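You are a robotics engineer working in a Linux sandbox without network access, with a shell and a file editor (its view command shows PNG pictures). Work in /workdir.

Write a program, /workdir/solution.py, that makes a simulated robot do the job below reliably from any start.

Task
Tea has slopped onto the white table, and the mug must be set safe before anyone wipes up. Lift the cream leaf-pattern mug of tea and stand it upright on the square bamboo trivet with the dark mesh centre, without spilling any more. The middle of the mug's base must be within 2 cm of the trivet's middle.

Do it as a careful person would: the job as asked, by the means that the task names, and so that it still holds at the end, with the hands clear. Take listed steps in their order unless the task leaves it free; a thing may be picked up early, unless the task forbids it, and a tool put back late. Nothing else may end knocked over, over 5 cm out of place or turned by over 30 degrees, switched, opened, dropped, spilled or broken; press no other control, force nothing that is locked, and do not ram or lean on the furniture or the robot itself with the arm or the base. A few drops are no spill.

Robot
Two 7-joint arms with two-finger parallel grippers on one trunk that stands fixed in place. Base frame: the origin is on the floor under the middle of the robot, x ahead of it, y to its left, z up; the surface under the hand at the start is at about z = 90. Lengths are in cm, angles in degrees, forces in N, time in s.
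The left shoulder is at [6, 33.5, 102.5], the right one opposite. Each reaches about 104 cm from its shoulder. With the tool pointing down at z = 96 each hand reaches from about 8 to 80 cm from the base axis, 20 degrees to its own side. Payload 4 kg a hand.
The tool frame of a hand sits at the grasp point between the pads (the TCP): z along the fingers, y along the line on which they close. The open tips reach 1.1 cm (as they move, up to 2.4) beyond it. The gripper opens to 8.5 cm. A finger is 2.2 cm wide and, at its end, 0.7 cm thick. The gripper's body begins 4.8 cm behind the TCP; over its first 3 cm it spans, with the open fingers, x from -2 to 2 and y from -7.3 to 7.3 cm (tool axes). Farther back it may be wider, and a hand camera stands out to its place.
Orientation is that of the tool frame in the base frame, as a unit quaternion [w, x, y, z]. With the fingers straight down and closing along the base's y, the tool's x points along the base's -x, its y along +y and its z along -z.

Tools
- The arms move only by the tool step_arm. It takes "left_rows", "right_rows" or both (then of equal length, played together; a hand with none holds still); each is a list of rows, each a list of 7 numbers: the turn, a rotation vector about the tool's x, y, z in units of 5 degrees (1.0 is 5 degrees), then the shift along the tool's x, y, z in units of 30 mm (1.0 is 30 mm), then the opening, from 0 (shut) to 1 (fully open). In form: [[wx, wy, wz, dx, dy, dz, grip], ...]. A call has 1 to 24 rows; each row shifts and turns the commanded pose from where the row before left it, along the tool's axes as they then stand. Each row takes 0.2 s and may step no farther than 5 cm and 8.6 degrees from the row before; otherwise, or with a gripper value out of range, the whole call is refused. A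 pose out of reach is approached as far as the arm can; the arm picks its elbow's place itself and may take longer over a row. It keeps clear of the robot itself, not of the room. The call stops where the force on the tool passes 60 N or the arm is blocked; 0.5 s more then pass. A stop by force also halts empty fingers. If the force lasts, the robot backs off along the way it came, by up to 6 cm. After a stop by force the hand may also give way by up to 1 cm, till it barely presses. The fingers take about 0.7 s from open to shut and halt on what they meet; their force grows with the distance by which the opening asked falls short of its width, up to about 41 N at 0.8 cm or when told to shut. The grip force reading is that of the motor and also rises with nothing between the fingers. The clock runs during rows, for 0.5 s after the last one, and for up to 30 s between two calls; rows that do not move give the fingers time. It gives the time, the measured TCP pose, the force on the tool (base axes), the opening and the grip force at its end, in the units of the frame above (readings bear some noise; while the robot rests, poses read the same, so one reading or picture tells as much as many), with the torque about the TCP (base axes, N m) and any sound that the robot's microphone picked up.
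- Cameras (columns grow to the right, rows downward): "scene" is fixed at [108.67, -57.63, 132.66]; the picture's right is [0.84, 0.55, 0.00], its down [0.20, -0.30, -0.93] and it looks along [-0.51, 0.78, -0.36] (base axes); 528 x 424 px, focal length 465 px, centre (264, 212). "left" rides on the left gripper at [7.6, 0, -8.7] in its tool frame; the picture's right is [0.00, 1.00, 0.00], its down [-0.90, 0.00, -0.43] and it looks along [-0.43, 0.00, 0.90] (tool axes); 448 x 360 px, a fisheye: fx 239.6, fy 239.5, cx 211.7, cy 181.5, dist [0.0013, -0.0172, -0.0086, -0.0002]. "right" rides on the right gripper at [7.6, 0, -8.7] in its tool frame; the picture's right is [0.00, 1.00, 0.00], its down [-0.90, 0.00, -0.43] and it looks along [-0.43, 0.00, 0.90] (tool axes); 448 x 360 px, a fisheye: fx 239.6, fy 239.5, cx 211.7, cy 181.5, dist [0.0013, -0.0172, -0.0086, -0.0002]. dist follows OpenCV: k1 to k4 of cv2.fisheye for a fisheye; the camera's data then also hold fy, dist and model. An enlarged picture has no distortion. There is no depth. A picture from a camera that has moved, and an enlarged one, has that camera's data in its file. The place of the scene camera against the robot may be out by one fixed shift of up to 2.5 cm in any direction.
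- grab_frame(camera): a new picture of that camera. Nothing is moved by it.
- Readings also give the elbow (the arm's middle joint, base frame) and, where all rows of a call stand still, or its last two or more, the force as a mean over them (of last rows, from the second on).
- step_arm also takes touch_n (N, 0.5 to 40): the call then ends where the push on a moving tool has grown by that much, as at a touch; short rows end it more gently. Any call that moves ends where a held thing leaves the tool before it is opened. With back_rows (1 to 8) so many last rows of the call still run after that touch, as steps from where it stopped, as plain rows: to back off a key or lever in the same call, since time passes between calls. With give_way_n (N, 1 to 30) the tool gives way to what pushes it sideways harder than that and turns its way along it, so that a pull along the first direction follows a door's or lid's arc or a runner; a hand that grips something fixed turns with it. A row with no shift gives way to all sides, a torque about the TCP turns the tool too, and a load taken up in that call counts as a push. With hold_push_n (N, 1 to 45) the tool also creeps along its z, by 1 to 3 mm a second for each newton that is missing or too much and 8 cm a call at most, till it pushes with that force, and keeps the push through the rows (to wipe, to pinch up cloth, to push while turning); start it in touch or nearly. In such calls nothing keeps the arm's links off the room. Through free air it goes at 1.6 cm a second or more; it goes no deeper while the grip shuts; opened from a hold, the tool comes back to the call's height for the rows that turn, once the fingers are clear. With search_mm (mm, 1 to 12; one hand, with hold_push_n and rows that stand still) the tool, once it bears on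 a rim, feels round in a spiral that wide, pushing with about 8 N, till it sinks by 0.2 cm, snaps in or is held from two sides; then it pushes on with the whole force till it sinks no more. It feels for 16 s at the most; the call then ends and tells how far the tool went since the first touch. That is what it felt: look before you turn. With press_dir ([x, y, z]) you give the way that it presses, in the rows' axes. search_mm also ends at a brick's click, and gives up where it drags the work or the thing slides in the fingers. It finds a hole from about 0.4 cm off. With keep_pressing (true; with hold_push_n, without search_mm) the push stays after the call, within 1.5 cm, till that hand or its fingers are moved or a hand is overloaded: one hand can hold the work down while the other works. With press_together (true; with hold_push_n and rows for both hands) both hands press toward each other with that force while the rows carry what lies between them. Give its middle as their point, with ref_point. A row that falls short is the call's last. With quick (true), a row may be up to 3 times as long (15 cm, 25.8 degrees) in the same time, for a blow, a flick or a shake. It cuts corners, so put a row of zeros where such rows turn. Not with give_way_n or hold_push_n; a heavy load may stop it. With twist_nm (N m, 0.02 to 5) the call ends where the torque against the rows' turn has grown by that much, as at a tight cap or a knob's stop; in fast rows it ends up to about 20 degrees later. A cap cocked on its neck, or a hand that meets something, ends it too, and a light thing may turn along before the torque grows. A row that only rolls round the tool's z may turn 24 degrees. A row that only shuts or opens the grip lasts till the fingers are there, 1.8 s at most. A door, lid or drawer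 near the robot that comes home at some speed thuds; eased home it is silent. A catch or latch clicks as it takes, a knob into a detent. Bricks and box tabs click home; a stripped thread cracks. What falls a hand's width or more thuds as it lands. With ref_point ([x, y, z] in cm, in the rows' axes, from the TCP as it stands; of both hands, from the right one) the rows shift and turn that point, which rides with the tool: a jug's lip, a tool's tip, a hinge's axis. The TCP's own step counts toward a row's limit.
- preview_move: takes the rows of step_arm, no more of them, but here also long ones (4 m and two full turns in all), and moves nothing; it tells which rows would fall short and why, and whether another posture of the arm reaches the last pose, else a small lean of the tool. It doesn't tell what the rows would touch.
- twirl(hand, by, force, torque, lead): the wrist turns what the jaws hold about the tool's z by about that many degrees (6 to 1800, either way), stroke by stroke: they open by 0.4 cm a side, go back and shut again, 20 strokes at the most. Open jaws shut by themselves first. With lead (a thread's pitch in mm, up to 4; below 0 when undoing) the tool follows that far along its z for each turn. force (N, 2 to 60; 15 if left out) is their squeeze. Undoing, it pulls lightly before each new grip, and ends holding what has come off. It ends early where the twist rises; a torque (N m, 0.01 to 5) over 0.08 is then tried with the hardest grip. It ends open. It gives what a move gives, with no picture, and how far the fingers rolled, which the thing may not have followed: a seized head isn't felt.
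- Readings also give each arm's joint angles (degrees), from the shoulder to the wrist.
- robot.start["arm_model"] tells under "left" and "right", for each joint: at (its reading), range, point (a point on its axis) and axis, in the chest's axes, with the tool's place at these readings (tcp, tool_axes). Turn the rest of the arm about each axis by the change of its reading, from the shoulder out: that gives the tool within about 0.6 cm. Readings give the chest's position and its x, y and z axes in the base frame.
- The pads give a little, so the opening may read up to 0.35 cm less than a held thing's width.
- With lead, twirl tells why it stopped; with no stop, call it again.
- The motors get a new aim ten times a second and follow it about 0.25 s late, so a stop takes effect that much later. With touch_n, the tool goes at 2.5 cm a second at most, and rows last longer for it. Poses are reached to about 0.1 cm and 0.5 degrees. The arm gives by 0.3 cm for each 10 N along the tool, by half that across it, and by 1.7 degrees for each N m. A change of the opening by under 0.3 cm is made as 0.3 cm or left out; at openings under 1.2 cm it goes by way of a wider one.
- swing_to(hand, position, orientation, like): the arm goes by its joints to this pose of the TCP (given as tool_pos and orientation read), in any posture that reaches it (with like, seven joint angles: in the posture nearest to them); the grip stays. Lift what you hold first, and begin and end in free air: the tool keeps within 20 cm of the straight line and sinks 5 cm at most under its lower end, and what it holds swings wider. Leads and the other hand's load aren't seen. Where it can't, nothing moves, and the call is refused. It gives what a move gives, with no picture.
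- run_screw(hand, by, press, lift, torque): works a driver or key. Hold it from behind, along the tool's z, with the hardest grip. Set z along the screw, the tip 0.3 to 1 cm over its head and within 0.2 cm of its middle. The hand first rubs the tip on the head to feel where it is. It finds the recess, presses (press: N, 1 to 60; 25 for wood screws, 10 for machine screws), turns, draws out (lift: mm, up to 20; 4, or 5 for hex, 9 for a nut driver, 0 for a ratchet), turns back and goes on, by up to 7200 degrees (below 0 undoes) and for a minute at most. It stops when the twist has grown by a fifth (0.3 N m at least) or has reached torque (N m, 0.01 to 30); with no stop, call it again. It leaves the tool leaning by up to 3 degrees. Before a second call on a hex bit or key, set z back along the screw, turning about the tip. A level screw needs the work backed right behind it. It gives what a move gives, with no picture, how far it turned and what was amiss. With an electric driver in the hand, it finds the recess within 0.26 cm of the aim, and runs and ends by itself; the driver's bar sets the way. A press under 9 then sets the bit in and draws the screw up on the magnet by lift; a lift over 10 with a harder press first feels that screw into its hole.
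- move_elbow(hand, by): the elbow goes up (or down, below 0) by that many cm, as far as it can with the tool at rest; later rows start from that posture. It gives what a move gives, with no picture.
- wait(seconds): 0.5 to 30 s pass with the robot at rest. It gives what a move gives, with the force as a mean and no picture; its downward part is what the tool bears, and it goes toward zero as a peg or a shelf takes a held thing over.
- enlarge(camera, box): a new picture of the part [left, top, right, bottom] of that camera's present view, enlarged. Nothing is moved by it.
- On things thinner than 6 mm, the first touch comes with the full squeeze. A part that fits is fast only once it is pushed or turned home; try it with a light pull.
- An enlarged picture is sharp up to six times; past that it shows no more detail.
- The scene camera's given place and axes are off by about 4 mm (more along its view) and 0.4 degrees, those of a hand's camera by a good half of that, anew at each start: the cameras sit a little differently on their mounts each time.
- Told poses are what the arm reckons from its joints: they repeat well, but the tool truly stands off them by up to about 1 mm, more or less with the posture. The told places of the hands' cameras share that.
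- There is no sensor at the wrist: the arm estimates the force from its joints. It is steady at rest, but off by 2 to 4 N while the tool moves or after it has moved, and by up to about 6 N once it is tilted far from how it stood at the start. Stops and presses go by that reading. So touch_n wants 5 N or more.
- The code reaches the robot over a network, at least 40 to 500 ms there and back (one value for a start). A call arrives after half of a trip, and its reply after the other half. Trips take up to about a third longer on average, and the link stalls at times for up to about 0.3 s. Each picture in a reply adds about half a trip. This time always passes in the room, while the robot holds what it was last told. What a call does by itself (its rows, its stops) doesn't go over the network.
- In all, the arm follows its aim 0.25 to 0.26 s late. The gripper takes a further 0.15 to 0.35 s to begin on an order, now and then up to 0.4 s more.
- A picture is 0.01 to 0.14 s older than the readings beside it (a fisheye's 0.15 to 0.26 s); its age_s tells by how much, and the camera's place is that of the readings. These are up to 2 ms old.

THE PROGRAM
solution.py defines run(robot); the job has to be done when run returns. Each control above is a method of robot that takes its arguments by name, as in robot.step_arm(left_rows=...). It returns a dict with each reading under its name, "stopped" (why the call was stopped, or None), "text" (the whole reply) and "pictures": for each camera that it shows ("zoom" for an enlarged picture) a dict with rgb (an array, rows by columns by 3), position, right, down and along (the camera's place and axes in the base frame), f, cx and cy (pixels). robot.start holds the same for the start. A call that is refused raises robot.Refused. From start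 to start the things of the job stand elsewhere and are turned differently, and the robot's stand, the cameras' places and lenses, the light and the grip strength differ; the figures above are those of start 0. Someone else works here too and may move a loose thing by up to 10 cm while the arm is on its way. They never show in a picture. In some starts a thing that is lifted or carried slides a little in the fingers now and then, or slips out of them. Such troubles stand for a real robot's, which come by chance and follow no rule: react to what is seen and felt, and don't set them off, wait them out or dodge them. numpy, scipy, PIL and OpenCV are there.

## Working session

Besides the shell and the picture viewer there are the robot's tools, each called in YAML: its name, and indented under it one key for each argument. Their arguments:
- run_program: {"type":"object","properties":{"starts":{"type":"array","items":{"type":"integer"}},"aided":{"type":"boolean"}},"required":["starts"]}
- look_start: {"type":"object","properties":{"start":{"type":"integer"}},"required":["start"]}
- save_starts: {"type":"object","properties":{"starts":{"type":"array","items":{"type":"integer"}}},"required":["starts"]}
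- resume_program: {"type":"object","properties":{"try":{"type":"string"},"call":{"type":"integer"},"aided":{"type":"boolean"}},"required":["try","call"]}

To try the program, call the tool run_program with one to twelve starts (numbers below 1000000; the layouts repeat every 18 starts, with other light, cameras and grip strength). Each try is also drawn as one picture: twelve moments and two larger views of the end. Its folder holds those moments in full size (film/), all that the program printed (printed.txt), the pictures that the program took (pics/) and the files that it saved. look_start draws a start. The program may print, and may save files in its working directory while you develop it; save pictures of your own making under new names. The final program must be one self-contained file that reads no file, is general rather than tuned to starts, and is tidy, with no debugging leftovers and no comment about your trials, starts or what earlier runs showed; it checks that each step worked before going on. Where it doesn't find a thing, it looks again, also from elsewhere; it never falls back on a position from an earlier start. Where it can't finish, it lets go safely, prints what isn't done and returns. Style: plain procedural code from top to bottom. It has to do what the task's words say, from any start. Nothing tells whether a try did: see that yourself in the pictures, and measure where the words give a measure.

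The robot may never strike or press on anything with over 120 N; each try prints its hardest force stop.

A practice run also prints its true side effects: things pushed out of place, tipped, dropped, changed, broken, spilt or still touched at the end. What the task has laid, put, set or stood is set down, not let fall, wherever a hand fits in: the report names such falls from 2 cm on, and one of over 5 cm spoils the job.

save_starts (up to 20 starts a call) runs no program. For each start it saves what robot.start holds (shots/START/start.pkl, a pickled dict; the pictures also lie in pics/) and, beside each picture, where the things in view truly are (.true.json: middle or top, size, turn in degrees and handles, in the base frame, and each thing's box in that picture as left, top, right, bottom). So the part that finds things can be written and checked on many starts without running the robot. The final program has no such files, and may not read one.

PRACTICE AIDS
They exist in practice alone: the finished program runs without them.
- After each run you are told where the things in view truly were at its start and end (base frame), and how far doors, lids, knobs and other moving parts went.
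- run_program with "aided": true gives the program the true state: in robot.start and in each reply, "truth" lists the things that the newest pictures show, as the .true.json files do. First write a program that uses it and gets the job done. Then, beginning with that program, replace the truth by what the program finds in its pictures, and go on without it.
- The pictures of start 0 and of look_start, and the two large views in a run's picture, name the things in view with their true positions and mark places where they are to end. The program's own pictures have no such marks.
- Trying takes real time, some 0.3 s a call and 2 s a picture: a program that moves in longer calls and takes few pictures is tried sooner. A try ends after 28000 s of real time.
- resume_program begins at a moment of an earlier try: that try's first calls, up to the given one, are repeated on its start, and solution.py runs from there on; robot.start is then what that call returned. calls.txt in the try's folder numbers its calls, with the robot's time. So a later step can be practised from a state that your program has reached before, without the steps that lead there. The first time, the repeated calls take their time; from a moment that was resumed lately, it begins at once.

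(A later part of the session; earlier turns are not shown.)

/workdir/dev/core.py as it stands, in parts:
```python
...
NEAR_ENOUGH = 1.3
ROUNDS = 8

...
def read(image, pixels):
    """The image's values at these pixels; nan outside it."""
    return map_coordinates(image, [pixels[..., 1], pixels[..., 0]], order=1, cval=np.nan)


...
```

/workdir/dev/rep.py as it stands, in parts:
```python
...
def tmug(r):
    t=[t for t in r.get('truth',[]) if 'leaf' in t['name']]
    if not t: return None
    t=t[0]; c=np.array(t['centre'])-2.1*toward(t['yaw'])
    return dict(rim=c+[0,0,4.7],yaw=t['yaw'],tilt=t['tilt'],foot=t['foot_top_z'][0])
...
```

View /workdir/runs/023_start425/film.png

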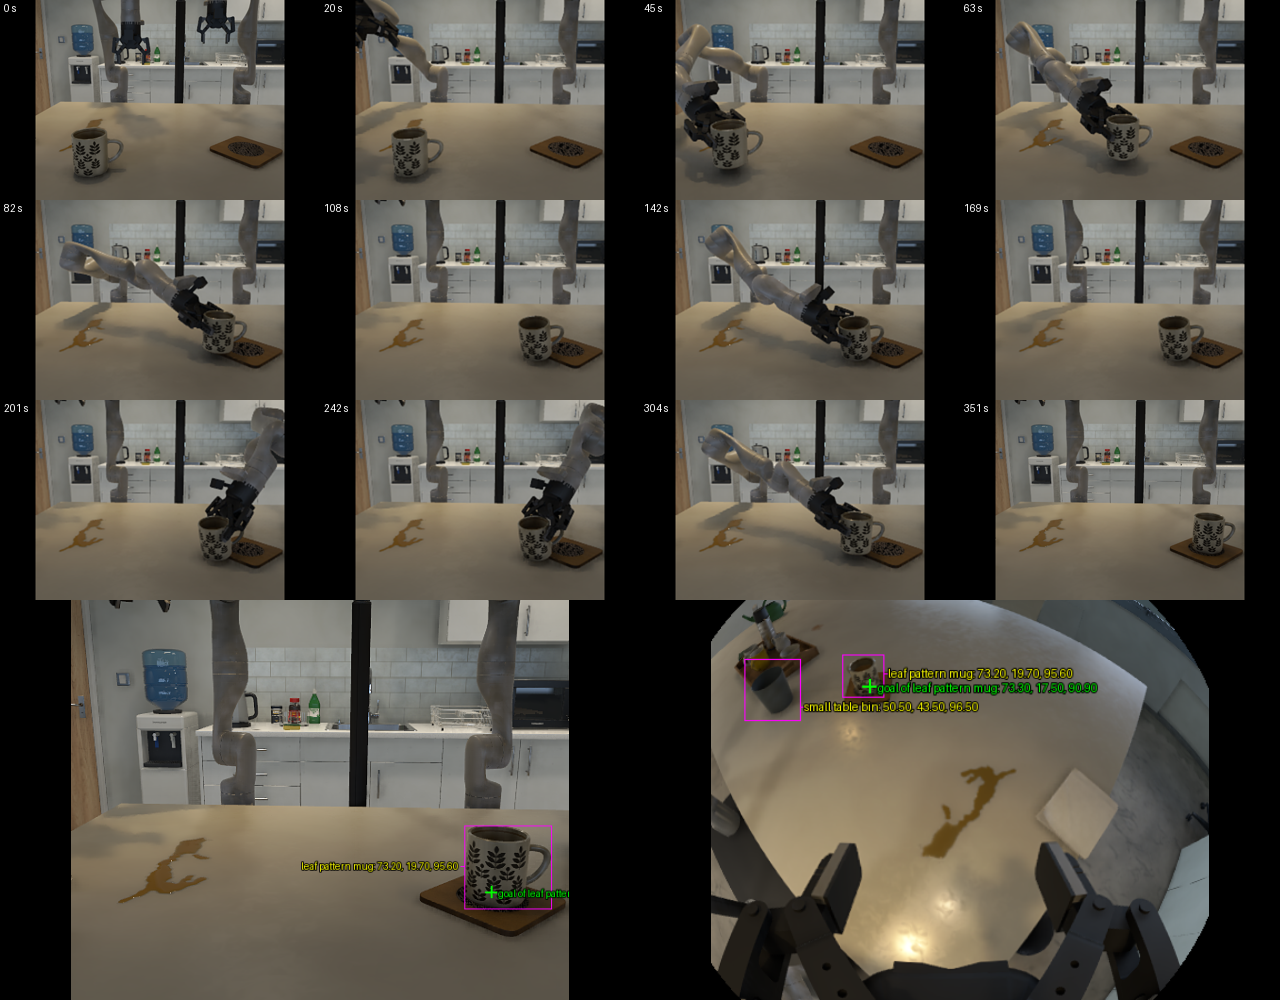

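```bash
cd /workdir; python3 dev/rep.py '026_*' v; python3 dev/rep.py '027_*' v
```

```text
026_start425 t=190.6 elbow>=111 stops=2
  survey mug err [ 1.6 -0.9 -1.0] handle err 5 trivet err [ 0.3 -0.2] true miss 10.3
  plan right (20, 3.0, 0, 54) hd 58->57 to [73.8 17.2 90.9] True
    step_arm t=125.8 [ 73.7  -1.7 108.3] F[-2.0  1.3 -0.4] w8.53 mug[ 77.3   7.8 100.4] tilt 12 yaw 94.0 hd 59 
      look [ 0.6 -0.4 -0.6] tilt 13.1 q 0.00
    step_arm t=132.0 [ 73.7   0.2 100.5] F[-3.0  0.7 -1.8] w8.53 mug[ 77.3   7.8 100.4] tilt 12 yaw 94.0 hd 63 
    step_arm t=134.2 [73.6  0.5 99.4] F[-2.9  1.3 -2.7] w8.53 mug[ 77.3   7.8 100.4] tilt 12 yaw 94.0 hd 63 
      look [ 0.7 -0.4 -0.6] tilt 12.6 q 0.00
    step_arm t=140.6 [77.5  7.7 97.0] F[-3.0  1.3 -2.7] w8.53 mug[ 77.3   7.8 100.4] tilt 12 yaw 94.0 hd 63 
    step_arm t=141.6 [77.5  7.7 97.0] F[-2.6  2.0 -2.8] w8.53 mug[ 77.3   7.8 100.4] tilt 12 yaw 94.0 hd 62 
      look [ 0.7 -0.4 -0.6] tilt 12.5 q 0.00
    step_arm t=144.0 [77.5  7.7 97.0] F[-3.2  1.4 -3.5] w8.15 mug[ 77.3   7.8 100.4] tilt 12 yaw 94.0 hd 62 
    step_arm t=148.7 [76.6  8.7 98.7] F[-2.2  1.5 -6.1] w8.15 mug[ 76.6   8.6 101.6] tilt 0 yaw 94.0 hd 59 
      look [ 0.0  0.3 -0.0] tilt 0.2 q 0.00
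      trivet [0.2 0.3]
    step_arm t=154.4 [75.5 12.1 98.7] F[-0.8  1.3 -6.2] w8.15 mug[ 75.5  11.9 101.6] tilt 1 yaw 94.0 hd 58 
      look [ 0.0  0.4 -0.0] tilt 0.4 q 0.00
      trivet [-0.1  0.5]
    step_arm t=159.9 [74.2 15.4 98.7] F[-2.6  1.4 -7.0] w8.12 mug[ 74.3  15.2 101.4] tilt 1 yaw 89.0 hd 57 
      look [-0.0  0.3 -0.1] tilt 0.4 q 0.00
      trivet [-0.0  0.5]
    step_arm t=164.8 [73.4 17.8 99.0] F[-1.5  0.2 -6.5] w8.12 mug[ 73.5  17.6 101.6] tilt 0 yaw 89.0 hd 57 
      look [ 0.0  0.3 -0.1] tilt 0.1 q 0.00
      trivet [-0.0  0.5]
    step_arm t=171.4 [73.3 17.8 97.6] F[-2.7  1.4 -4.2] w8.12 mug[ 73.5  17.6 100.3] tilt 0 yaw 89.0 hd 57 stopped in row 18 (right hand): the force on the tool changed by as much as was 
    step_arm t=174.0 [73.3 17.7 97.6] F[-2.6  1.1 -4.7] w8.12 mug[ 73.5  17.6 100.3] tilt 0 yaw 89.0 hd 57 stopped in row 8 (right hand): the force on the tool changed by as much as was a
    step_arm t=175.2 [73.3 17.7 97.7] F[-1.9  1.2 -3.4] w8.53 mug[ 73.5  17.6 100.3] tilt 0 yaw 89.0 hd 57 
    step_arm t=179.2 [ 68.9  11.1 100.4] F[-1.8  2.1 -1.5] w8.53 mug[ 73.5  17.6 100.3] tilt 0 yaw 89.0 hd 57 
    step_arm t=182.7 [ 68.9  11.1 119.9] F[-2.5  2.4 -2.3] w8.53 mug[ 73.5  17.6 100.3] tilt 0 yaw 89.0 hd 57 
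    swing_to t=190.6 [ 40.1 -43.0 134.9] F[-1.7  0.3 -1.5] w8.53 mug[ 73.5  17.6 100.3] tilt 0 yaw 89.0 hd 40 
  survey mug err [ 0.0 -0.1  0.0] handle err 7 trivet err [ 0.2 -0.1] true miss 0.2
027_start425 t=244.0 elbow>=116 stops=2
  survey mug err [ 1.1 -0.6 -1.0] handle err 8 trivet err [ 0.1 -0.1] true miss 10.3
  plan right (20, 3.0, 0, 54) hd 48->47 to [73.6 17.3 90.9] True
    step_arm t=179.1 [ 71.8  -0.3 108.4] F[-1.9  1.4 -1.2] w8.53 mug[ 77.3   7.8 100.4] tilt 12 yaw 94.0 hd 48 
      look [ 0.6 -0.5 -0.5] tilt 12.7 q 0.00
    step_arm t=185.3 [ 72.4   1.1 100.2] F[-1.3  0.9 -1.5] w8.53 mug[ 77.3   7.8 100.4] tilt 12 yaw 94.0 hd 52 
    step_arm t=186.9 [72.5  1.2 99.7] F[-1.6  1.2 -2.3] w8.53 mug[ 77.3   7.8 100.4] tilt 12 yaw 94.0 hd 52 
      look [ 0.5 -0.6 -0.5] tilt 12.6 q 0.00
    step_arm t=193.2 [77.3  7.5 97.0] F[-2.0  0.7 -1.8] w8.53 mug[ 77.3   7.8 100.4] tilt 12 yaw 94.0 hd 52 
    step_arm t=194.2 [77.3  7.5 96.9] F[-1.8  0.8 -1.9] w8.53 mug[ 77.3   7.8 100.4] tilt 12 yaw 94.0 hd 52 
      look [ 1.0 -0.3 -2.0] tilt 3.2 q 0.00
    step_arm t=196.8 [77.3  7.5 97.0] F[-3.4  1.0 -1.3] w8.09 mug[ 77.3   7.8 100.4] tilt 12 yaw 94.0 hd 52 
  !! slid to depth 3.3 tilt 12 foot 92.7 to trivet 10.5 w 8.09 stop=
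    step_arm t=199.8 [ 77.3   7.5 100.2] F[-2.7  1.9 -7.2] w8.09 mug[ 77.3   7.7 103.5] tilt 12 yaw 94.0 hd 52 
      look [ 0.6 -0.6 -0.5] tilt 12.4 q 0.00
      trivet [0.1 0.1]
    step_arm t=206.8 [75.2 11.9 98.6] F[-2.0  1.1 -7.2] w8.09 mug[ 75.5  11.9 101.7] tilt 0 yaw 93.0 hd 46 
      look [-0.1  0.1  0.0] tilt 0.4 q 0.00
      trivet [0.2 0.1]
    step_arm t=212.3 [74.1 15.2 98.5] F[-2.6  1.8 -6.6] w8.09 mug[ 74.4  15.2 101.6] tilt 0 yaw 93.0 hd 46 
      look [-0.1  0.1 -0.1] tilt 0.3 q 0.00
      trivet [0.1 0.1]
    step_arm t=217.2 [73.4 17.4 98.6] F[-2.5  1.3 -7.2] w8.09 mug[ 73.6  17.4 101.6] tilt 0 yaw 94.0 hd 47 
      look [-0.1  0.1 -0.0] tilt 0.3 q 0.00
      trivet [0.2 0.1]
    step_arm t=223.7 [73.4 17.4 97.3] F[-1.2  1.2 -4.3] w8.09 mug[ 73.6  17.4 100.3] tilt 0 yaw 94.0 hd 47 stopped in row 17 (right hand): the force on the tool changed by as much as was 
    step_arm t=226.1 [73.4 17.4 97.3] F[-0.7  1.6 -3.4] w8.09 mug[ 73.6  17.4 100.3] tilt 0 yaw 94.0 hd 47 stopped in row 8 (right hand): the force on the tool changed by as much as was a
    step_arm t=227.4 [73.4 17.4 97.3] F[-1.2  1.1 -2.4] w8.53 mug[ 73.6  17.4 100.3] tilt 0 yaw 94.0 hd 47 
    step_arm t=231.4 [ 67.9  11.6 100.2] F[-2.2  1.1 -1.9] w8.53 mug[ 73.6  17.4 100.3] tilt 0 yaw 94.0 hd 47 
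    swing_to t=234.5 [ 67.9  11.6 100.2] F[-2.2  1.1 -2.3] w8.53 mug[ 73.6  17.4 100.3] tilt 0 yaw 94.0 hd 47 
    step_arm t=238.0 [ 67.8  11.6 120.0] F[-1.8  1.5 -1.8] w8.53 mug[ 73.6  17.4 100.3] tilt 0 yaw 94.0 hd 47 
    swing_to t=244.0 [ 40.0 -43.0 135.0] F[-0.4  1.6 -1.5] w8.53 mug[ 73.6  17.4 100.3] tilt 0 yaw 94.0 hd 40 
  survey mug err [ 0.1 -0.1  0.0] handle err 5 trivet err [ 0.4 -0.0] true miss 0.2
```

```bash
cd /workdir; cat dev/core.py dev/tail.py > solution.py; awk 'length>120' dev/core.py | wc -l; python3 -m pyflakes dev/core.py 2>&1 | head
```

```text
0
python3.13: No module named pyflakes
```

run_program:
  starts: [425,443,461,445,449,463]
  aided: true

```text
start 425: the program ran to its end; ended at 292 s after 163 calls; force stops 0; side effects: none; picture: runs/028_start425/film.png
truly, at the start (base frame, cm): leaf pattern mug middle [86.1, -21.3, 94.7], turned 102.0 degrees; bamboo trivet top [73.5, 17.4, 90.9], turned 129.0 degrees; small table bin middle [50.5, 43.5, 96.5], turned -90.0 degrees
truly, at the end (base frame, cm): leaf pattern mug middle [73.2, 19.6, 95.6], turned 98.0 degrees; bamboo trivet top [73.5, 17.4, 90.9], turned 129.0 degrees; small table bin middle [50.5, 43.5, 96.5], turned -90.0 degrees
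The fingers have slid on the mug; setting the mug down for a new grip.
The fingers have slid on the mug; setting the mug down for a new grip.
The fingers have slid on the mug; setting the mug down for a new grip.
Done: the mug stands 0.2 cm from the trivet's middle.

start 443: the program ran to its end; ended at 105 s after 80 calls; force stops 0; side effects: none; picture: runs/028_start443/film.png
truly, at the start (base frame, cm): leaf pattern mug middle [86.1, -21.3, 94.7], turned 102.0 degrees; bamboo trivet top [73.5, 17.4, 90.9], turned 129.0 degrees; small table bin middle [50.5, 43.5, 96.5], turned -90.0 degrees
truly, at the end (base frame, cm): leaf pattern mug middle [73.2, 19.4, 95.6], turned 98.0 degrees; bamboo trivet top [73.5, 17.4, 90.9], turned 129.0 degrees; small table bin middle [50.5, 43.5, 96.5], turned -90.0 degrees
Done: the mug stands 0.2 cm from the trivet's middle.

start 461: the program ran to its end; ended at 143 s after 106 calls; force stops 0; side effects: none; picture: runs/028_start461/film.png
truly, at the start (base frame, cm): leaf pattern mug middle [86.1, -21.3, 94.7], turned 102.0 degrees; bamboo trivet top [73.5, 17.4, 90.9], turned 129.0 degrees; small table bin middle [50.5, 43.5, 96.5], turned -90.0 degrees
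truly, at the end (base frame, cm): leaf pattern mug middle [73.4, 19.2, 95.6], turned 99.0 degrees; bamboo trivet top [73.5, 17.4, 90.9], turned 129.0 degrees; small table bin middle [50.5, 43.5, 96.5], turned -90.0 degrees
The fingers have slid on the mug; setting the mug down for a new grip.
Done: the mug stands 0.2 cm from the trivet's middle.

start 445: the program ran to its end; ended at 129 s after 80 calls; force stops 0; side effects: none; picture: runs/028_start445/film.png
truly, at the start (base frame, cm): leaf pattern mug middle [72.3, -18.2, 94.7], turned 102.0 degrees; bamboo trivet top [76.6, 23.8, 90.9], turned 140.0 degrees; bamboo trivet middle [76.7, 23.8, 90.4], turned 144.0 degrees
truly, at the end (base frame, cm): leaf pattern mug middle [76.2, 25.7, 95.6], turned 101.0 degrees; bamboo trivet top [76.5, 23.8, 90.9], turned 140.0 degrees
Done: the mug stands 0.2 cm from the trivet's middle.

start 449: the program ran to its end; ended at 131 s after 71 calls; force stops 0; side effects: none; picture: runs/028_start449/film.png
truly, at the start (base frame, cm): leaf pattern mug middle [72.5, 7.8, 94.7], turned 57.0 degrees; bamboo trivet top [86.8, 24.5, 90.9], turned 10.0 degrees; paper napkin middle [68.5, -40.6, 91.2], its own corners [[68.9, -28.6, 91.1], [56.7, -38.2, 91.2], [68.2, -52.6, 91.0], [80.3, -43.0, 91.2]], 100% lying open; paper napkin middle [68.8, -40.7, 91.5], its own corners [[68.8, -29.3, 93.2], [57.0, -38.7, 91.4], [68.8, -52.7, 91.4], [80.6, -42.7, 91.5]], 100% lying open; paper napkin middle [68.7, -40.5, 90.8], its own corners [[68.9, -28.5, 90.8], [56.9, -38.3, 90.8], [68.6, -52.5, 90.7], [80.5, -42.7, 90.8]], 100% lying open; paper napkin middle [68.7, -40.3, 90.3], its own corners [[69.0, -28.3, 90.3], [56.9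, -38.1, 90.3], [68.5, -52.4, 90.1], [80.6, -42.6, 90.3]], 100% lying open; paper napkin middle [69.1, -40.8, 91.3], its own corners [[69.0, -28.7, 91.3], [57.3, -38.9, 91.3], [69.3, -52.8, 91.2], [81.0, -42.6, 91.3]], 100% lying open; paper napkin middle [68.8, -40.5, 90.1], its own corners [[68.5, -28.5, 90.1], [56.9, -38.7, 90.0], [69.1, -52.5, 89.9], [80.7, -42.3, 90.1]], 100% lying open; paper napkin middle [69.0, -40.9, 90.9], its own corners [[68.7, -28.9, 90.9], [57.1, -39.1, 90.9], [69.3, -52.9, 90.8], [80.9, -42.7, 90.9]], 100% lying open; paper napkin middle [68.9, -40.8, 90.5], its own corners [[69.0, -28.7, 90.5], [57.1, -38.7, 90.5], [68.9, -52.8, 90.4], [80.8, -42.9, 90.5]], 100% lying open; paper napkin middle [68.8, -40.8, 90.4], its own corners [[69.1, -28.8, 90.4], [57.0, -38.5, 90.4], [68.4, -52.8, 90.2], [80.6, -43.2, 90.4]], 100% lying open; paper napkin middle [69.1, -40.6, 90.2], its own corners [[68.8, -28.5, 90.2], [57.2, -38.7, 90.1], [69.3, -52.6, 90.0], [80.9, -42.4, 90.2]], 100% lying open
truly, at the end (base frame, cm): leaf pattern mug middle [87.8, 25.8, 95.6], turned 56.0 degrees; bamboo trivet top [86.8, 24.5, 90.9], turned 10.0 degrees
Done: the mug stands 0.4 cm from the trivet's middle.

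start 463: the program ran to its end; ended at 107 s after 80 calls; force stops 0; side effects: none; picture: runs/028_start463/film.png
truly, at the start (base frame, cm): leaf pattern mug middle [72.3, -18.2, 94.7], turned 102.0 degrees; bamboo trivet top [76.6, 23.8, 90.9], turned 140.0 degrees; bamboo trivet middle [76.7, 23.8, 90.4], turned 144.0 degrees
truly, at the end (base frame, cm): leaf pattern mug middle [76.4, 25.7, 95.6], turned 103.0 degrees; bamboo trivet top [76.6, 23.8, 90.9], turned 140.0 degrees
Done: the mug stands 0.2 cm from the trivet's middle.
```

```bash
cd /workdir; python3 dev/rep.py '028_*'
```

```text
028_start425 t=288.8 elbow>=118 stops=8
  survey mug err [ 0.6 -0.3  0.0] handle err 3 trivet err [ 0.3 -0.2] true miss 42.8
  plan right (20, 3.0, 0, 54) hd 51->47 to [73.8 17.2 90.9] True
      trivet [ 1.1 -0.3]
  survey mug err [ 0.6 -0.3  0.0] handle err 3 trivet err [ 0.3 -0.1] true miss 42.7
  plan right (20, 3.0, 0, 54) hd 51->47 to [73.8 17.3 90.9] True
      trivet [ 1.2 -0.2]
  survey mug err [ 0.5 -0.3  0.0] handle err 3 trivet err [ 0.4 -0.1] true miss 42.6
  plan right (20, 3.0, 0, 54) hd 51->47 to [73.9 17.3 90.9] True
      trivet [ 1.2 -0.3]
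  survey mug err [ 0.5 -0.4  0.0] handle err 2 trivet err [ 0.3 -0.1] true miss 42.1
  plan right (20, 3.0, 0, 54) hd 48->47 to [73.8 17.3 90.9] True
      trivet [ 1.1 -0.3]
  !! slid to depth 2.7 tilt 2 foot 91.7 to trivet 36.1 w 7.97 stop=
      trivet [ 1.0 -0.2]
      trivet [ 1.3 -0.3]
      trivet [ 1.1 -0.2]
  survey mug err [0.1 0.1 0.0] handle err 4 trivet err [ 0.2 -0.0] true miss 0.1
028_start443 t=103.7 elbow>=113 stops=2
  survey mug err [ 0.2 -0.3  0.0] handle err 3 trivet err [ 0.2 -0.1] true miss 42.8
  plan right (20, 3.0, 0, 54) hd 51->47 to [73.7 17.3 90.9] True
      trivet [ 0.2 -0.7]
      trivet [ 0.2 -0.7]
  survey mug err [-0.0 -0.1  0.0] handle err 4 trivet err [ 0.1 -0.1] true miss 0.1
028_start445 t=126.1 elbow>=124 stops=2
  survey mug err [-0.3 -0.5  0.0] handle err 3 trivet err [ 0.0 -0.3] true miss 44.2
  plan right (20, 3.0, 0, 54) hd 51->49 to [76.6 23.5 90.9] True
  survey mug err [-0.2 -0.4  0.0] handle err 4 trivet err [-0.1 -0.4] true miss 0.2
028_start449 t=127.0 elbow>=117 stops=2
  survey mug err [ 0.3 -0.3  0.0] handle err 3 trivet err [ 0.4 -0.4] true miss 24.1
  plan left (20, 3.0, 0, 54) hd 6->3 to [87.2 24.1 90.9] True
  survey mug err [ 0.3 -0.3  0.0] handle err 7 trivet err [ 0.2 -0.3] true miss 0.5
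028_start461 t=141.9 elbow>=122 stops=4
  survey mug err [-0.6  0.2  0.0] handle err 0 trivet err [-0.0 -0.1] true miss 42.8
  plan right (20, 3.0, 0, 54) hd 48->47 to [73.5 17.3 90.9] True
  !! slid to depth 0.4 tilt 0 foot 90.0 to trivet 31.0 w 8.0 stop=
  survey mug err [-0.5  0.0  0.0] handle err 2 trivet err [-0.0 -0.1] true miss 30.9
  plan right (20, 3.0, 0, 54) hd 48->47 to [73.5 17.3 90.9] True
  survey mug err [-0.2 -0.1  0.0] handle err 3 trivet err [-0.1 -0.2] true miss 0.4
028_start463 t=106.3 elbow>=124 stops=2
  survey mug err [0.0 0.3 0.0] handle err 0 trivet err [0.3 0.1] true miss 44.2
  plan right (20, 3.0, 0, 54) hd 48->49 to [76.9 23.9 90.9] True
  survey mug err [-0.0  0.1  0.0] handle err 5 trivet err [0.3 0.1] true miss 0.3
```

View /workdir/runs/028_start425/film.png

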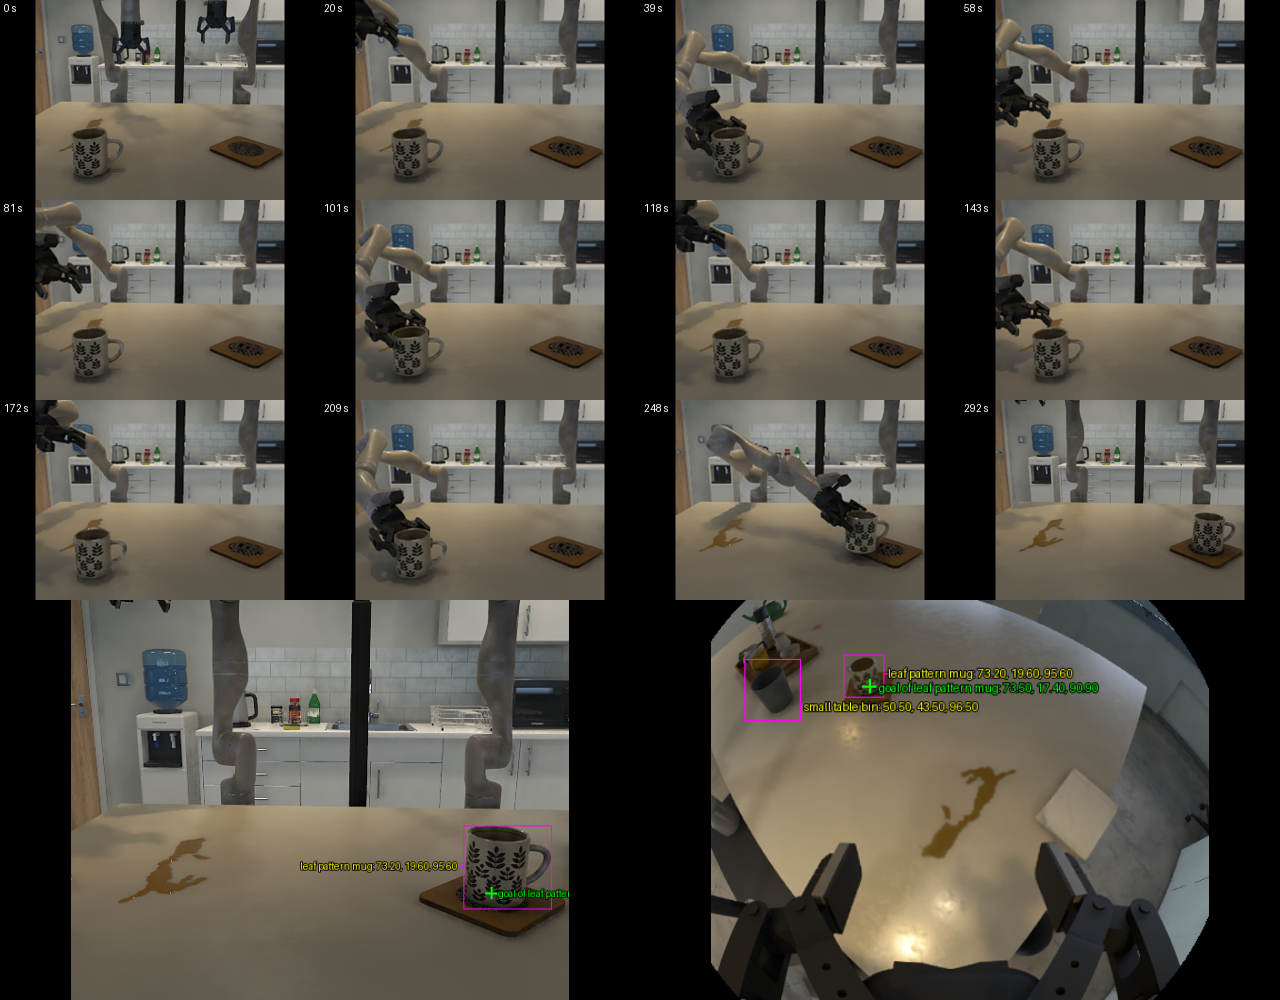

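```bash
cd /workdir; python3 dev/rep.py '028_start425' v | head -90
```

```text
028_start425 t=288.8 elbow>=118 stops=8
  survey mug err [ 0.6 -0.3  0.0] handle err 3 trivet err [ 0.3 -0.2] true miss 42.8
  plan right (20, 3.0, 0, 54) hd 51->47 to [73.8 17.2 90.9] True
    step_arm t=25.5 [ 80.8 -31.4 108.4] F[-1.7  0.1 -0.3] w8.53 mug[ 86.5 -23.4  99.4] tilt 0 yaw 102.0 hd 51 
      look [-0.0  0.4 -0.2] tilt 1.2 q 0.00
    step_arm t=31.8 [ 81.4 -29.4  99.4] F[-1.4  1.4 -1.1] w8.53 mug[ 86.5 -23.4  99.4] tilt 0 yaw 102.0 hd 51 
    step_arm t=33.2 [ 81.3 -29.3  99.1] F[-2.0  1.7 -1.8] w8.53 mug[ 86.5 -23.4  99.4] tilt 0 yaw 102.0 hd 51 
      look [-0.0  0.4 -0.1] tilt 0.5 q 0.00
    step_arm t=39.5 [ 86.4 -23.1  96.3] F[-1.0  1.7 -2.3] w8.53 mug[ 86.5 -23.4  99.4] tilt 0 yaw 102.0 hd 51 
    step_arm t=40.5 [ 86.4 -23.1  96.3] F[-0.7  1.3 -2.7] w8.53 mug[ 86.5 -23.4  99.4] tilt 0 yaw 102.0 hd 51 
      look [-0.0  0.4 -0.1] tilt 0.4 q 0.00
    step_arm t=43.1 [ 86.4 -23.1  96.4] F[-1.4  1.0 -2.2] w7.97 mug[ 86.5 -23.2  99.4] tilt 0 yaw 103.0 hd 51 
    step_arm t=46.1 [ 86.4 -23.1  98.7] F[-2.5  1.0 -1.8] w8.0 mug[ 86.5 -23.3  99.4] tilt 0 yaw 102.0 hd 51 
      look [ 0.0  0.4 -0.1] tilt 0.4 q 0.00
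      trivet [ 1.1 -0.3]
    step_arm t=50.5 [ 86.4 -23.1  98.7] F[-2.3  1.6 -2.7] w8.0 mug[ 86.5 -23.3  99.4] tilt 0 yaw 102.0 hd 51 stopped in row 9 (right hand): the force on the tool changed by as much as was a
    step_arm t=53.2 [ 86.4 -23.1  98.7] F[-2.7  1.7 -3.0] w8.0 mug[ 86.5 -23.3  99.4] tilt 0 yaw 102.0 hd 51 stopped in row 9 (right hand): the force on the tool changed by as much as was a
    step_arm t=54.4 [ 86.4 -23.1  98.7] F[-1.9  1.6 -2.2] w8.53 mug[ 86.5 -23.3  99.4] tilt 0 yaw 102.0 hd 51 
    step_arm t=58.5 [ 81.3 -29.3 101.6] F[-2.1  0.6 -1.3] w8.53 mug[ 86.5 -23.3  99.4] tilt 0 yaw 102.0 hd 51 
    step_arm t=61.7 [ 81.4 -29.3 120.0] F[-2.5  1.7 -1.7] w8.53 mug[ 86.5 -23.3  99.4] tilt 0 yaw 102.0 hd 51 
    swing_to t=66.6 [ 40.0 -43.0 135.1] F[-2.3  1.4 -0.3] w8.53 mug[ 86.5 -23.3  99.4] tilt 0 yaw 102.0 hd 40 
  survey mug err [ 0.6 -0.3  0.0] handle err 3 trivet err [ 0.3 -0.1] true miss 42.7
    swing_to t=75.3 [ 80.8 -31.3 120.4] F[-1.8  1.2  0.0] w8.53 mug[ 86.5 -23.3  99.4] tilt 0 yaw 102.0 hd 51 
    move_elbow t=77.3 [ 80.8 -31.3 120.4] F[-1.8  0.0 -2.5] w8.53 mug[ 86.5 -23.3  99.4] tilt 0 yaw 102.0 hd 51 
  plan right (20, 3.0, 0, 54) hd 51->47 to [73.8 17.3 90.9] True
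    step_arm t=80.9 [ 80.8 -31.3 108.4] F[-1.8  1.1 -0.7] w8.53 mug[ 86.5 -23.3  99.4] tilt 0 yaw 102.0 hd 51 
      look [ 0.0  0.4 -0.1] tilt 1.2 q 0.00
    step_arm t=87.2 [ 81.4 -29.3  99.4] F[-3.3  1.0 -1.9] w8.53 mug[ 86.5 -23.3  99.4] tilt 0 yaw 102.0 hd 51 
    step_arm t=88.6 [ 81.4 -29.1  99.2] F[-3.4  1.0 -2.1] w8.53 mug[ 86.5 -23.3  99.4] tilt 0 yaw 102.0 hd 51 
      look [ 0.0  0.3 -0.0] tilt 0.2 q 0.00
    step_arm t=94.8 [ 86.5 -23.1  96.3] F[-1.8  1.3 -1.3] w8.53 mug[ 86.5 -23.3  99.4] tilt 0 yaw 102.0 hd 51 
    step_arm t=95.8 [ 86.4 -23.1  96.4] F[-2.0  1.3 -1.4] w8.53 mug[ 86.5 -23.3  99.4] tilt 0 yaw 102.0 hd 51 
      look [ 0.0  0.3 -0.0] tilt 0.2 q 0.00
    step_arm t=98.6 [ 86.4 -23.1  96.4] F[-2.3  1.4 -1.0] w7.97 mug[ 86.5 -23.3  99.4] tilt 0 yaw 102.0 hd 51 
    step_arm t=101.0 [ 86.5 -23.1  98.4] F[-2.1  0.5 -7.9] w8.0 mug[ 86.6 -23.2  99.8] tilt 0 yaw 102.0 hd 51 
      look [ 0.1  0.3 -0.1] tilt 0.3 q 0.00
      trivet [ 1.2 -0.2]
    step_arm t=106.3 [ 86.5 -23.0  98.0] F[-2.6  1.2 -2.4] w8.0 mug[ 86.7 -23.1  99.4] tilt 0 yaw 102.0 hd 51 stopped in row 14 (right hand): the force on the tool changed by as much as was 
    step_arm t=109.2 [ 86.5 -23.0  98.0] F[-2.3  0.8 -0.7] w8.0 mug[ 86.7 -23.1  99.4] tilt 0 yaw 102.0 hd 51 stopped in row 10 (right hand): the force on the tool changed by as much as was 
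    step_arm t=110.4 [ 86.5 -23.1  98.0] F[-0.9  0.4 -2.2] w8.53 mug[ 86.7 -23.1  99.4] tilt 0 yaw 102.0 hd 51 
    step_arm t=114.5 [ 81.5 -29.2 100.9] F[-2.4  1.9 -2.5] w8.53 mug[ 86.7 -23.1  99.4] tilt 0 yaw 102.0 hd 51 
    step_arm t=117.7 [ 81.4 -29.1 120.0] F[-2.6  1.9 -2.3] w8.53 mug[ 86.7 -23.1  99.4] tilt 0 yaw 102.0 hd 51 
    swing_to t=122.2 [ 40.0 -43.0 135.1] F[-1.3  2.1 -1.0] w8.53 mug[ 86.7 -23.1  99.4] tilt 0 yaw 102.0 hd 40 
  survey mug err [ 0.5 -0.3  0.0] handle err 3 trivet err [ 0.4 -0.1] true miss 42.6
    swing_to t=130.8 [ 81.0 -31.1 120.4] F[-1.4  1.0 -1.4] w8.53 mug[ 86.7 -23.1  99.4] tilt 0 yaw 102.0 hd 51 
    move_elbow t=132.8 [ 81.0 -31.1 120.4] F[-0.2  1.1 -1.0] w8.53 mug[ 86.7 -23.1  99.4] tilt 0 yaw 102.0 hd 51 
  plan right (20, 3.0, 0, 54) hd 51->47 to [73.9 17.3 90.9] True
    step_arm t=136.4 [ 81.0 -31.2 108.3] F[-1.6  0.1  0.0] w8.53 mug[ 86.7 -23.1  99.4] tilt 0 yaw 102.0 hd 51 
      look [-0.0  0.3 -0.1] tilt 1.2 q 0.00
    step_arm t=142.7 [ 81.5 -29.1  99.4] F[-1.8  1.5 -2.2] w8.53 mug[ 86.7 -23.1  99.4] tilt 0 yaw 102.0 hd 51 
    step_arm t=144.2 [ 81.5 -29.1  99.2] F[-1.8  0.7 -3.0] w8.53 mug[ 86.7 -23.1  99.4] tilt 0 yaw 102.0 hd 51 
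      look [-0.0  0.3 -0.1] tilt 0.5 q 0.00
    step_arm t=150.4 [ 86.6 -22.8  96.3] F[-2.8  1.1 -1.2] w8.53 mug[ 86.7 -23.1  99.4] tilt 0 yaw 102.0 hd 51 
    step_arm t=151.4 [ 86.6 -22.8  96.4] F[-2.7  1.3 -1.5] w8.53 mug[ 86.7 -23.1  99.4] tilt 0 yaw 102.0 hd 51 
      look [-0.0  0.3 -0.0] tilt 0.2 q 0.00
    step_arm t=153.9 [ 86.6 -22.8  96.4] F[-2.2 -0.8 -1.1] w7.97 mug[ 86.6 -23.0  99.4] tilt 0 yaw 102.0 hd 51 
    step_arm t=156.7 [ 86.6 -22.9  99.0] F[-1.8 -0.9  2.3] w8.09 mug[ 87.3 -22.4  99.4] tilt 0 yaw 100.0 hd 51 
      look [-0.0  0.4 -0.0] tilt 0.2 q 0.00
      trivet [ 1.2 -0.3]
    step_arm t=161.4 [ 86.6 -22.9  99.0] F[-3.0  0.7 -2.2] w8.09 mug[ 87.3 -22.5  99.4] tilt 0 yaw 100.0 hd 51 stopped in row 11 (right hand): the force on the tool changed by as much as was 
    step_arm t=163.9 [ 86.5 -22.9  99.0] F[-2.8  0.9 -2.9] w8.09 mug[ 87.2 -22.4  99.4] tilt 0 yaw 100.0 hd 51 stopped in row 8 (right hand): the force on the tool changed by as much as was a
    step_arm t=165.1 [ 86.5 -22.8  99.0] F[-2.8  1.9 -1.4] w8.53 mug[ 87.2 -22.4  99.4] tilt 0 yaw 100.0 hd 51 
    step_arm t=169.1 [ 81.5 -29.0 101.9] F[-1.7  1.3 -1.4] w8.53 mug[ 87.2 -22.4  99.4] tilt 0 yaw 100.0 hd 51 
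    step_arm t=172.4 [ 81.5 -29.0 120.0] F[-1.8  2.2 -1.4] w8.53 mug[ 87.2 -22.4  99.4] tilt 0 yaw 100.0 hd 51 
    swing_to t=176.9 [ 40.0 -43.0 135.1] F[-1.0  0.3 -1.8] w8.53 mug[ 87.2 -22.4  99.4] tilt 0 yaw 100.0 hd 40 
  survey mug err [ 0.5 -0.4  0.0] handle err 2 trivet err [ 0.3 -0.1] true miss 42.1
    swing_to t=185.6 [ 81.0 -30.1 120.4] F[-2.0  1.4 -1.9] w8.53 mug[ 87.2 -22.4  99.4] tilt 0 yaw 100.0 hd 48 
    move_elbow t=187.5 [ 81.0 -30.2 120.4] F[-1.7  1.3 -1.2] w8.53 mug[ 87.2 -22.4  99.4] tilt 0 yaw 100.0 hd 48 
  plan right (20, 3.0, 0, 54) hd 48->47 to [73.8 17.3 90.9] True
    step_arm t=191.1 [ 81.0 -30.2 108.4] F[-2.5  0.5 -0.8] w8.53 mug[ 87.2 -22.4  99.4] tilt 0 yaw 100.0 hd 48 
      look [-0.0  0.3 -0.1] tilt 1.6 q 0.00
    step_arm t=197.4 [ 81.6 -28.2  99.4] F[-2.7  0.8 -1.9] w8.53 mug[ 87.2 -22.4  99.4] tilt 0 yaw 100.0 hd 48 
    step_arm t=198.8 [ 81.7 -28.2  99.2] F[-2.2  1.4 -2.4] w8.53 mug[ 87.2 -22.4  99.4] tilt 0 yaw 100.0 hd 48 
      look [-0.0  0.3 -0.1] tilt 0.3 q 0.00
    step_arm t=205.1 [ 87.1 -22.2  96.3] F[-1.7  0.2 -1.4] w8.53 mug[ 87.2 -22.4  99.4] tilt 0 yaw 100.0 hd 48 
    step_arm t=206.1 [ 87.1 -22.2  96.3] F[-1.7  0.4 -1.6] w8.53 mug[ 87.2 -22.4  99.4] tilt 0 yaw 100.0 hd 48 
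      look [ 0.0  0.3 -0.1] tilt 0.4 q 0.00
    step_arm t=208.6 [ 87.1 -22.2  96.3] F[-1.6  0.1 -2.0] w7.97 mug[ 87.2 -22.5  99.4] tilt 0 yaw 100.0 hd 48 
    step_arm t=211.1 [ 87.1 -22.3  98.5] F[-1.8  2.0 -7.8] w7.97 mug[ 87.2 -22.5 101.6] tilt 0 yaw 100.0 hd 48 
      look [ 0.0  0.3 -0.1] tilt 0.4 q 0.00
      trivet [ 1.1 -0.3]
  !! slid to depth 2.7 tilt 2 foot 91.7 to trivet 36.1 w 7.97 stop=
    step_arm t=217.2 [ 85.2 -16.5  98.6] F[-2.4  1.1 -7.5] w7.97 mug[ 85.4 -16.7 101.3] tilt 2 yaw 100.0 hd 48 
      look [-0.1  0.2 -0.1] tilt 2.1 q 0.00
      trivet [ 1.0 -0.2]
    step_arm t=223.6 [ 83.5 -10.7  99.0] F[-1.9  0.9 -6.9] w7.97 mug[ 83.5 -10.8 101.7] tilt 1 yaw 99.0 hd 48 
      look [ 0.0  0.4 -0.1] tilt 0.3 q 0.00
      trivet [ 1.3 -0.3]
    step_arm t=229.7 [81.7 -4.9 99.0] F[-2.7  0.6 -5.9] w7.97 mug[ 81.7  -5.1 101.7] tilt 0 yaw 99.0 hd 48 
      look [ 0.1  0.4 -0.1] tilt 0.2 q 0.00Exception ignored on flushing sys.stdout:
BrokenPipeError: [Errno 32] Broken pipe
```

```bash
cd /workdir; cat > dev/slips.py <<'EOF'
import pickle,sys,glob,numpy as np
sys.path.insert(0,'/workdir/dev')
from rep import *
for pat in sys.argv[1:]:
  for d in sorted(glob.glob('/workdir/runs/'+pat)):
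    try: L=pickle.load(open(d+'/log.pkl','rb'))
    except FileNotFoundError: continue
    hand=None; m=None; last=None; out=[]; held=False; cur=None
    for name,kw,r in L:
        m=tmug(r) or m
        if name=='<reach_over' and r['result']: hand=r['result']['hand']
        if name=='>carry' and m:
            held=True; cur=[f"grip {last[hand+'_grasp_force']:.0f}N w{last[hand+'_width']} depth {m['rim'][2]-last[hand+'_tool_pos'][2]:.1f}"]
        if name=='<carry' and held: held=False; out.append(' '.join(cur))
        if 't' in r:
            last=r
            if held and name=='step_arm' and m: cur.append(f"{m['rim'][2]-r[hand+'_tool_pos'][2]:.1f}({r[hand+'_grasp_force']:.0f})")
    print(d.split('/')[-1]); print('\n'.join('   '+o for o in out))
EOF
python3 dev/slips.py '028_*' '025_start425' '024_*'
```

```text
028_start425
   grip 25N w7.97 depth 3.0 0.7(25)
   grip 24N w7.97 depth 3.0 1.4(25)
   grip 25N w7.97 depth 3.0 0.4(25)
   grip 25N w7.97 depth 3.1 3.1(25) 2.7(25) 2.7(25) 2.7(25) 2.7(25) 2.7(25) 2.7(25) 2.7(25) 2.7(25) 2.7(25)
028_start443
   grip 41N w7.95 depth 3.0 2.9(40) 2.9(40) 3.0(40) 3.0(40) 2.9(40) 3.0(40) 3.0(41) 2.9(40) 2.9(41) 2.9(41)
028_start445
   grip 41N w7.94 depth 3.0 3.0(40) 3.0(40) 3.0(40) 3.0(41) 3.0(41) 3.0(40) 3.0(40) 3.0(40) 3.1(41) 3.0(41)
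028_start449
   grip 26N w7.97 depth 3.0 3.0(26) 2.6(26) 2.6(26) 2.6(25) 2.5(26) 2.5(26) 2.5(26)
028_start461
   grip 23N w8.0 depth 3.0 3.0(23) 3.0(23) 0.4(23)
   grip 23N w7.97 depth 3.1 3.1(23) 3.1(23) 3.1(23) 3.1(23) 2.9(23) 2.9(23) 2.9(22) 2.9(23)
028_start463
   grip 21N w8.04 depth 3.0 3.0(21) 3.0(21) 3.0(21) 3.0(20) 3.0(21) 3.1(21) 3.1(21) 3.0(21) 3.1(20) 3.1(20)
025_start425

024_start425
   grip 24N w7.97 depth 3.2 3.2(25) 3.2(25) 3.1(25) 3.2(24) 3.2(24) 3.2(25) 3.1(24) 3.2(25) 3.2(24)
   grip 25N w8.0 depth 2.8 2.8(24) 2.9(24) 2.8(25) 2.8(25)
```

```bash
cd /workdir; sed -i 's/^ROUNDS = 8$/ROUNDS = 12/' dev/core.py; cp dev/core.py dev/final_v3.py; cp dev/core.py solution.py; grep -n "ROUNDS" solution.py; grep -n -i -E "truth|pickle|open\(|start [0-9]|debug|trial" solution.py; python3 - <<'EOF'
import ast,re
src=open('/workdir/solution.py').read()
t=ast.parse(src)
names=[n.name for n in t.body if isinstance(n,ast.FunctionDef)]
for n in t.body:
    if isinstance(n,ast.Assign):
        names+= [x.id for tg in n.targets for x in ast.walk(tg) if isinstance(x,ast.Name)]
    if isinstance(n,(ast.Import,ast.ImportFrom)):
        names+=[a.asname or a.name for a in n.names]
print('unused:',[n for n in names if len(re.findall(r'\b'+n+r'\b',src))<2])
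EOF
```

```text
48:ROUNDS = 12
681:    for rounds_left in range(ROUNDS, -1, -1):
unused: []
```

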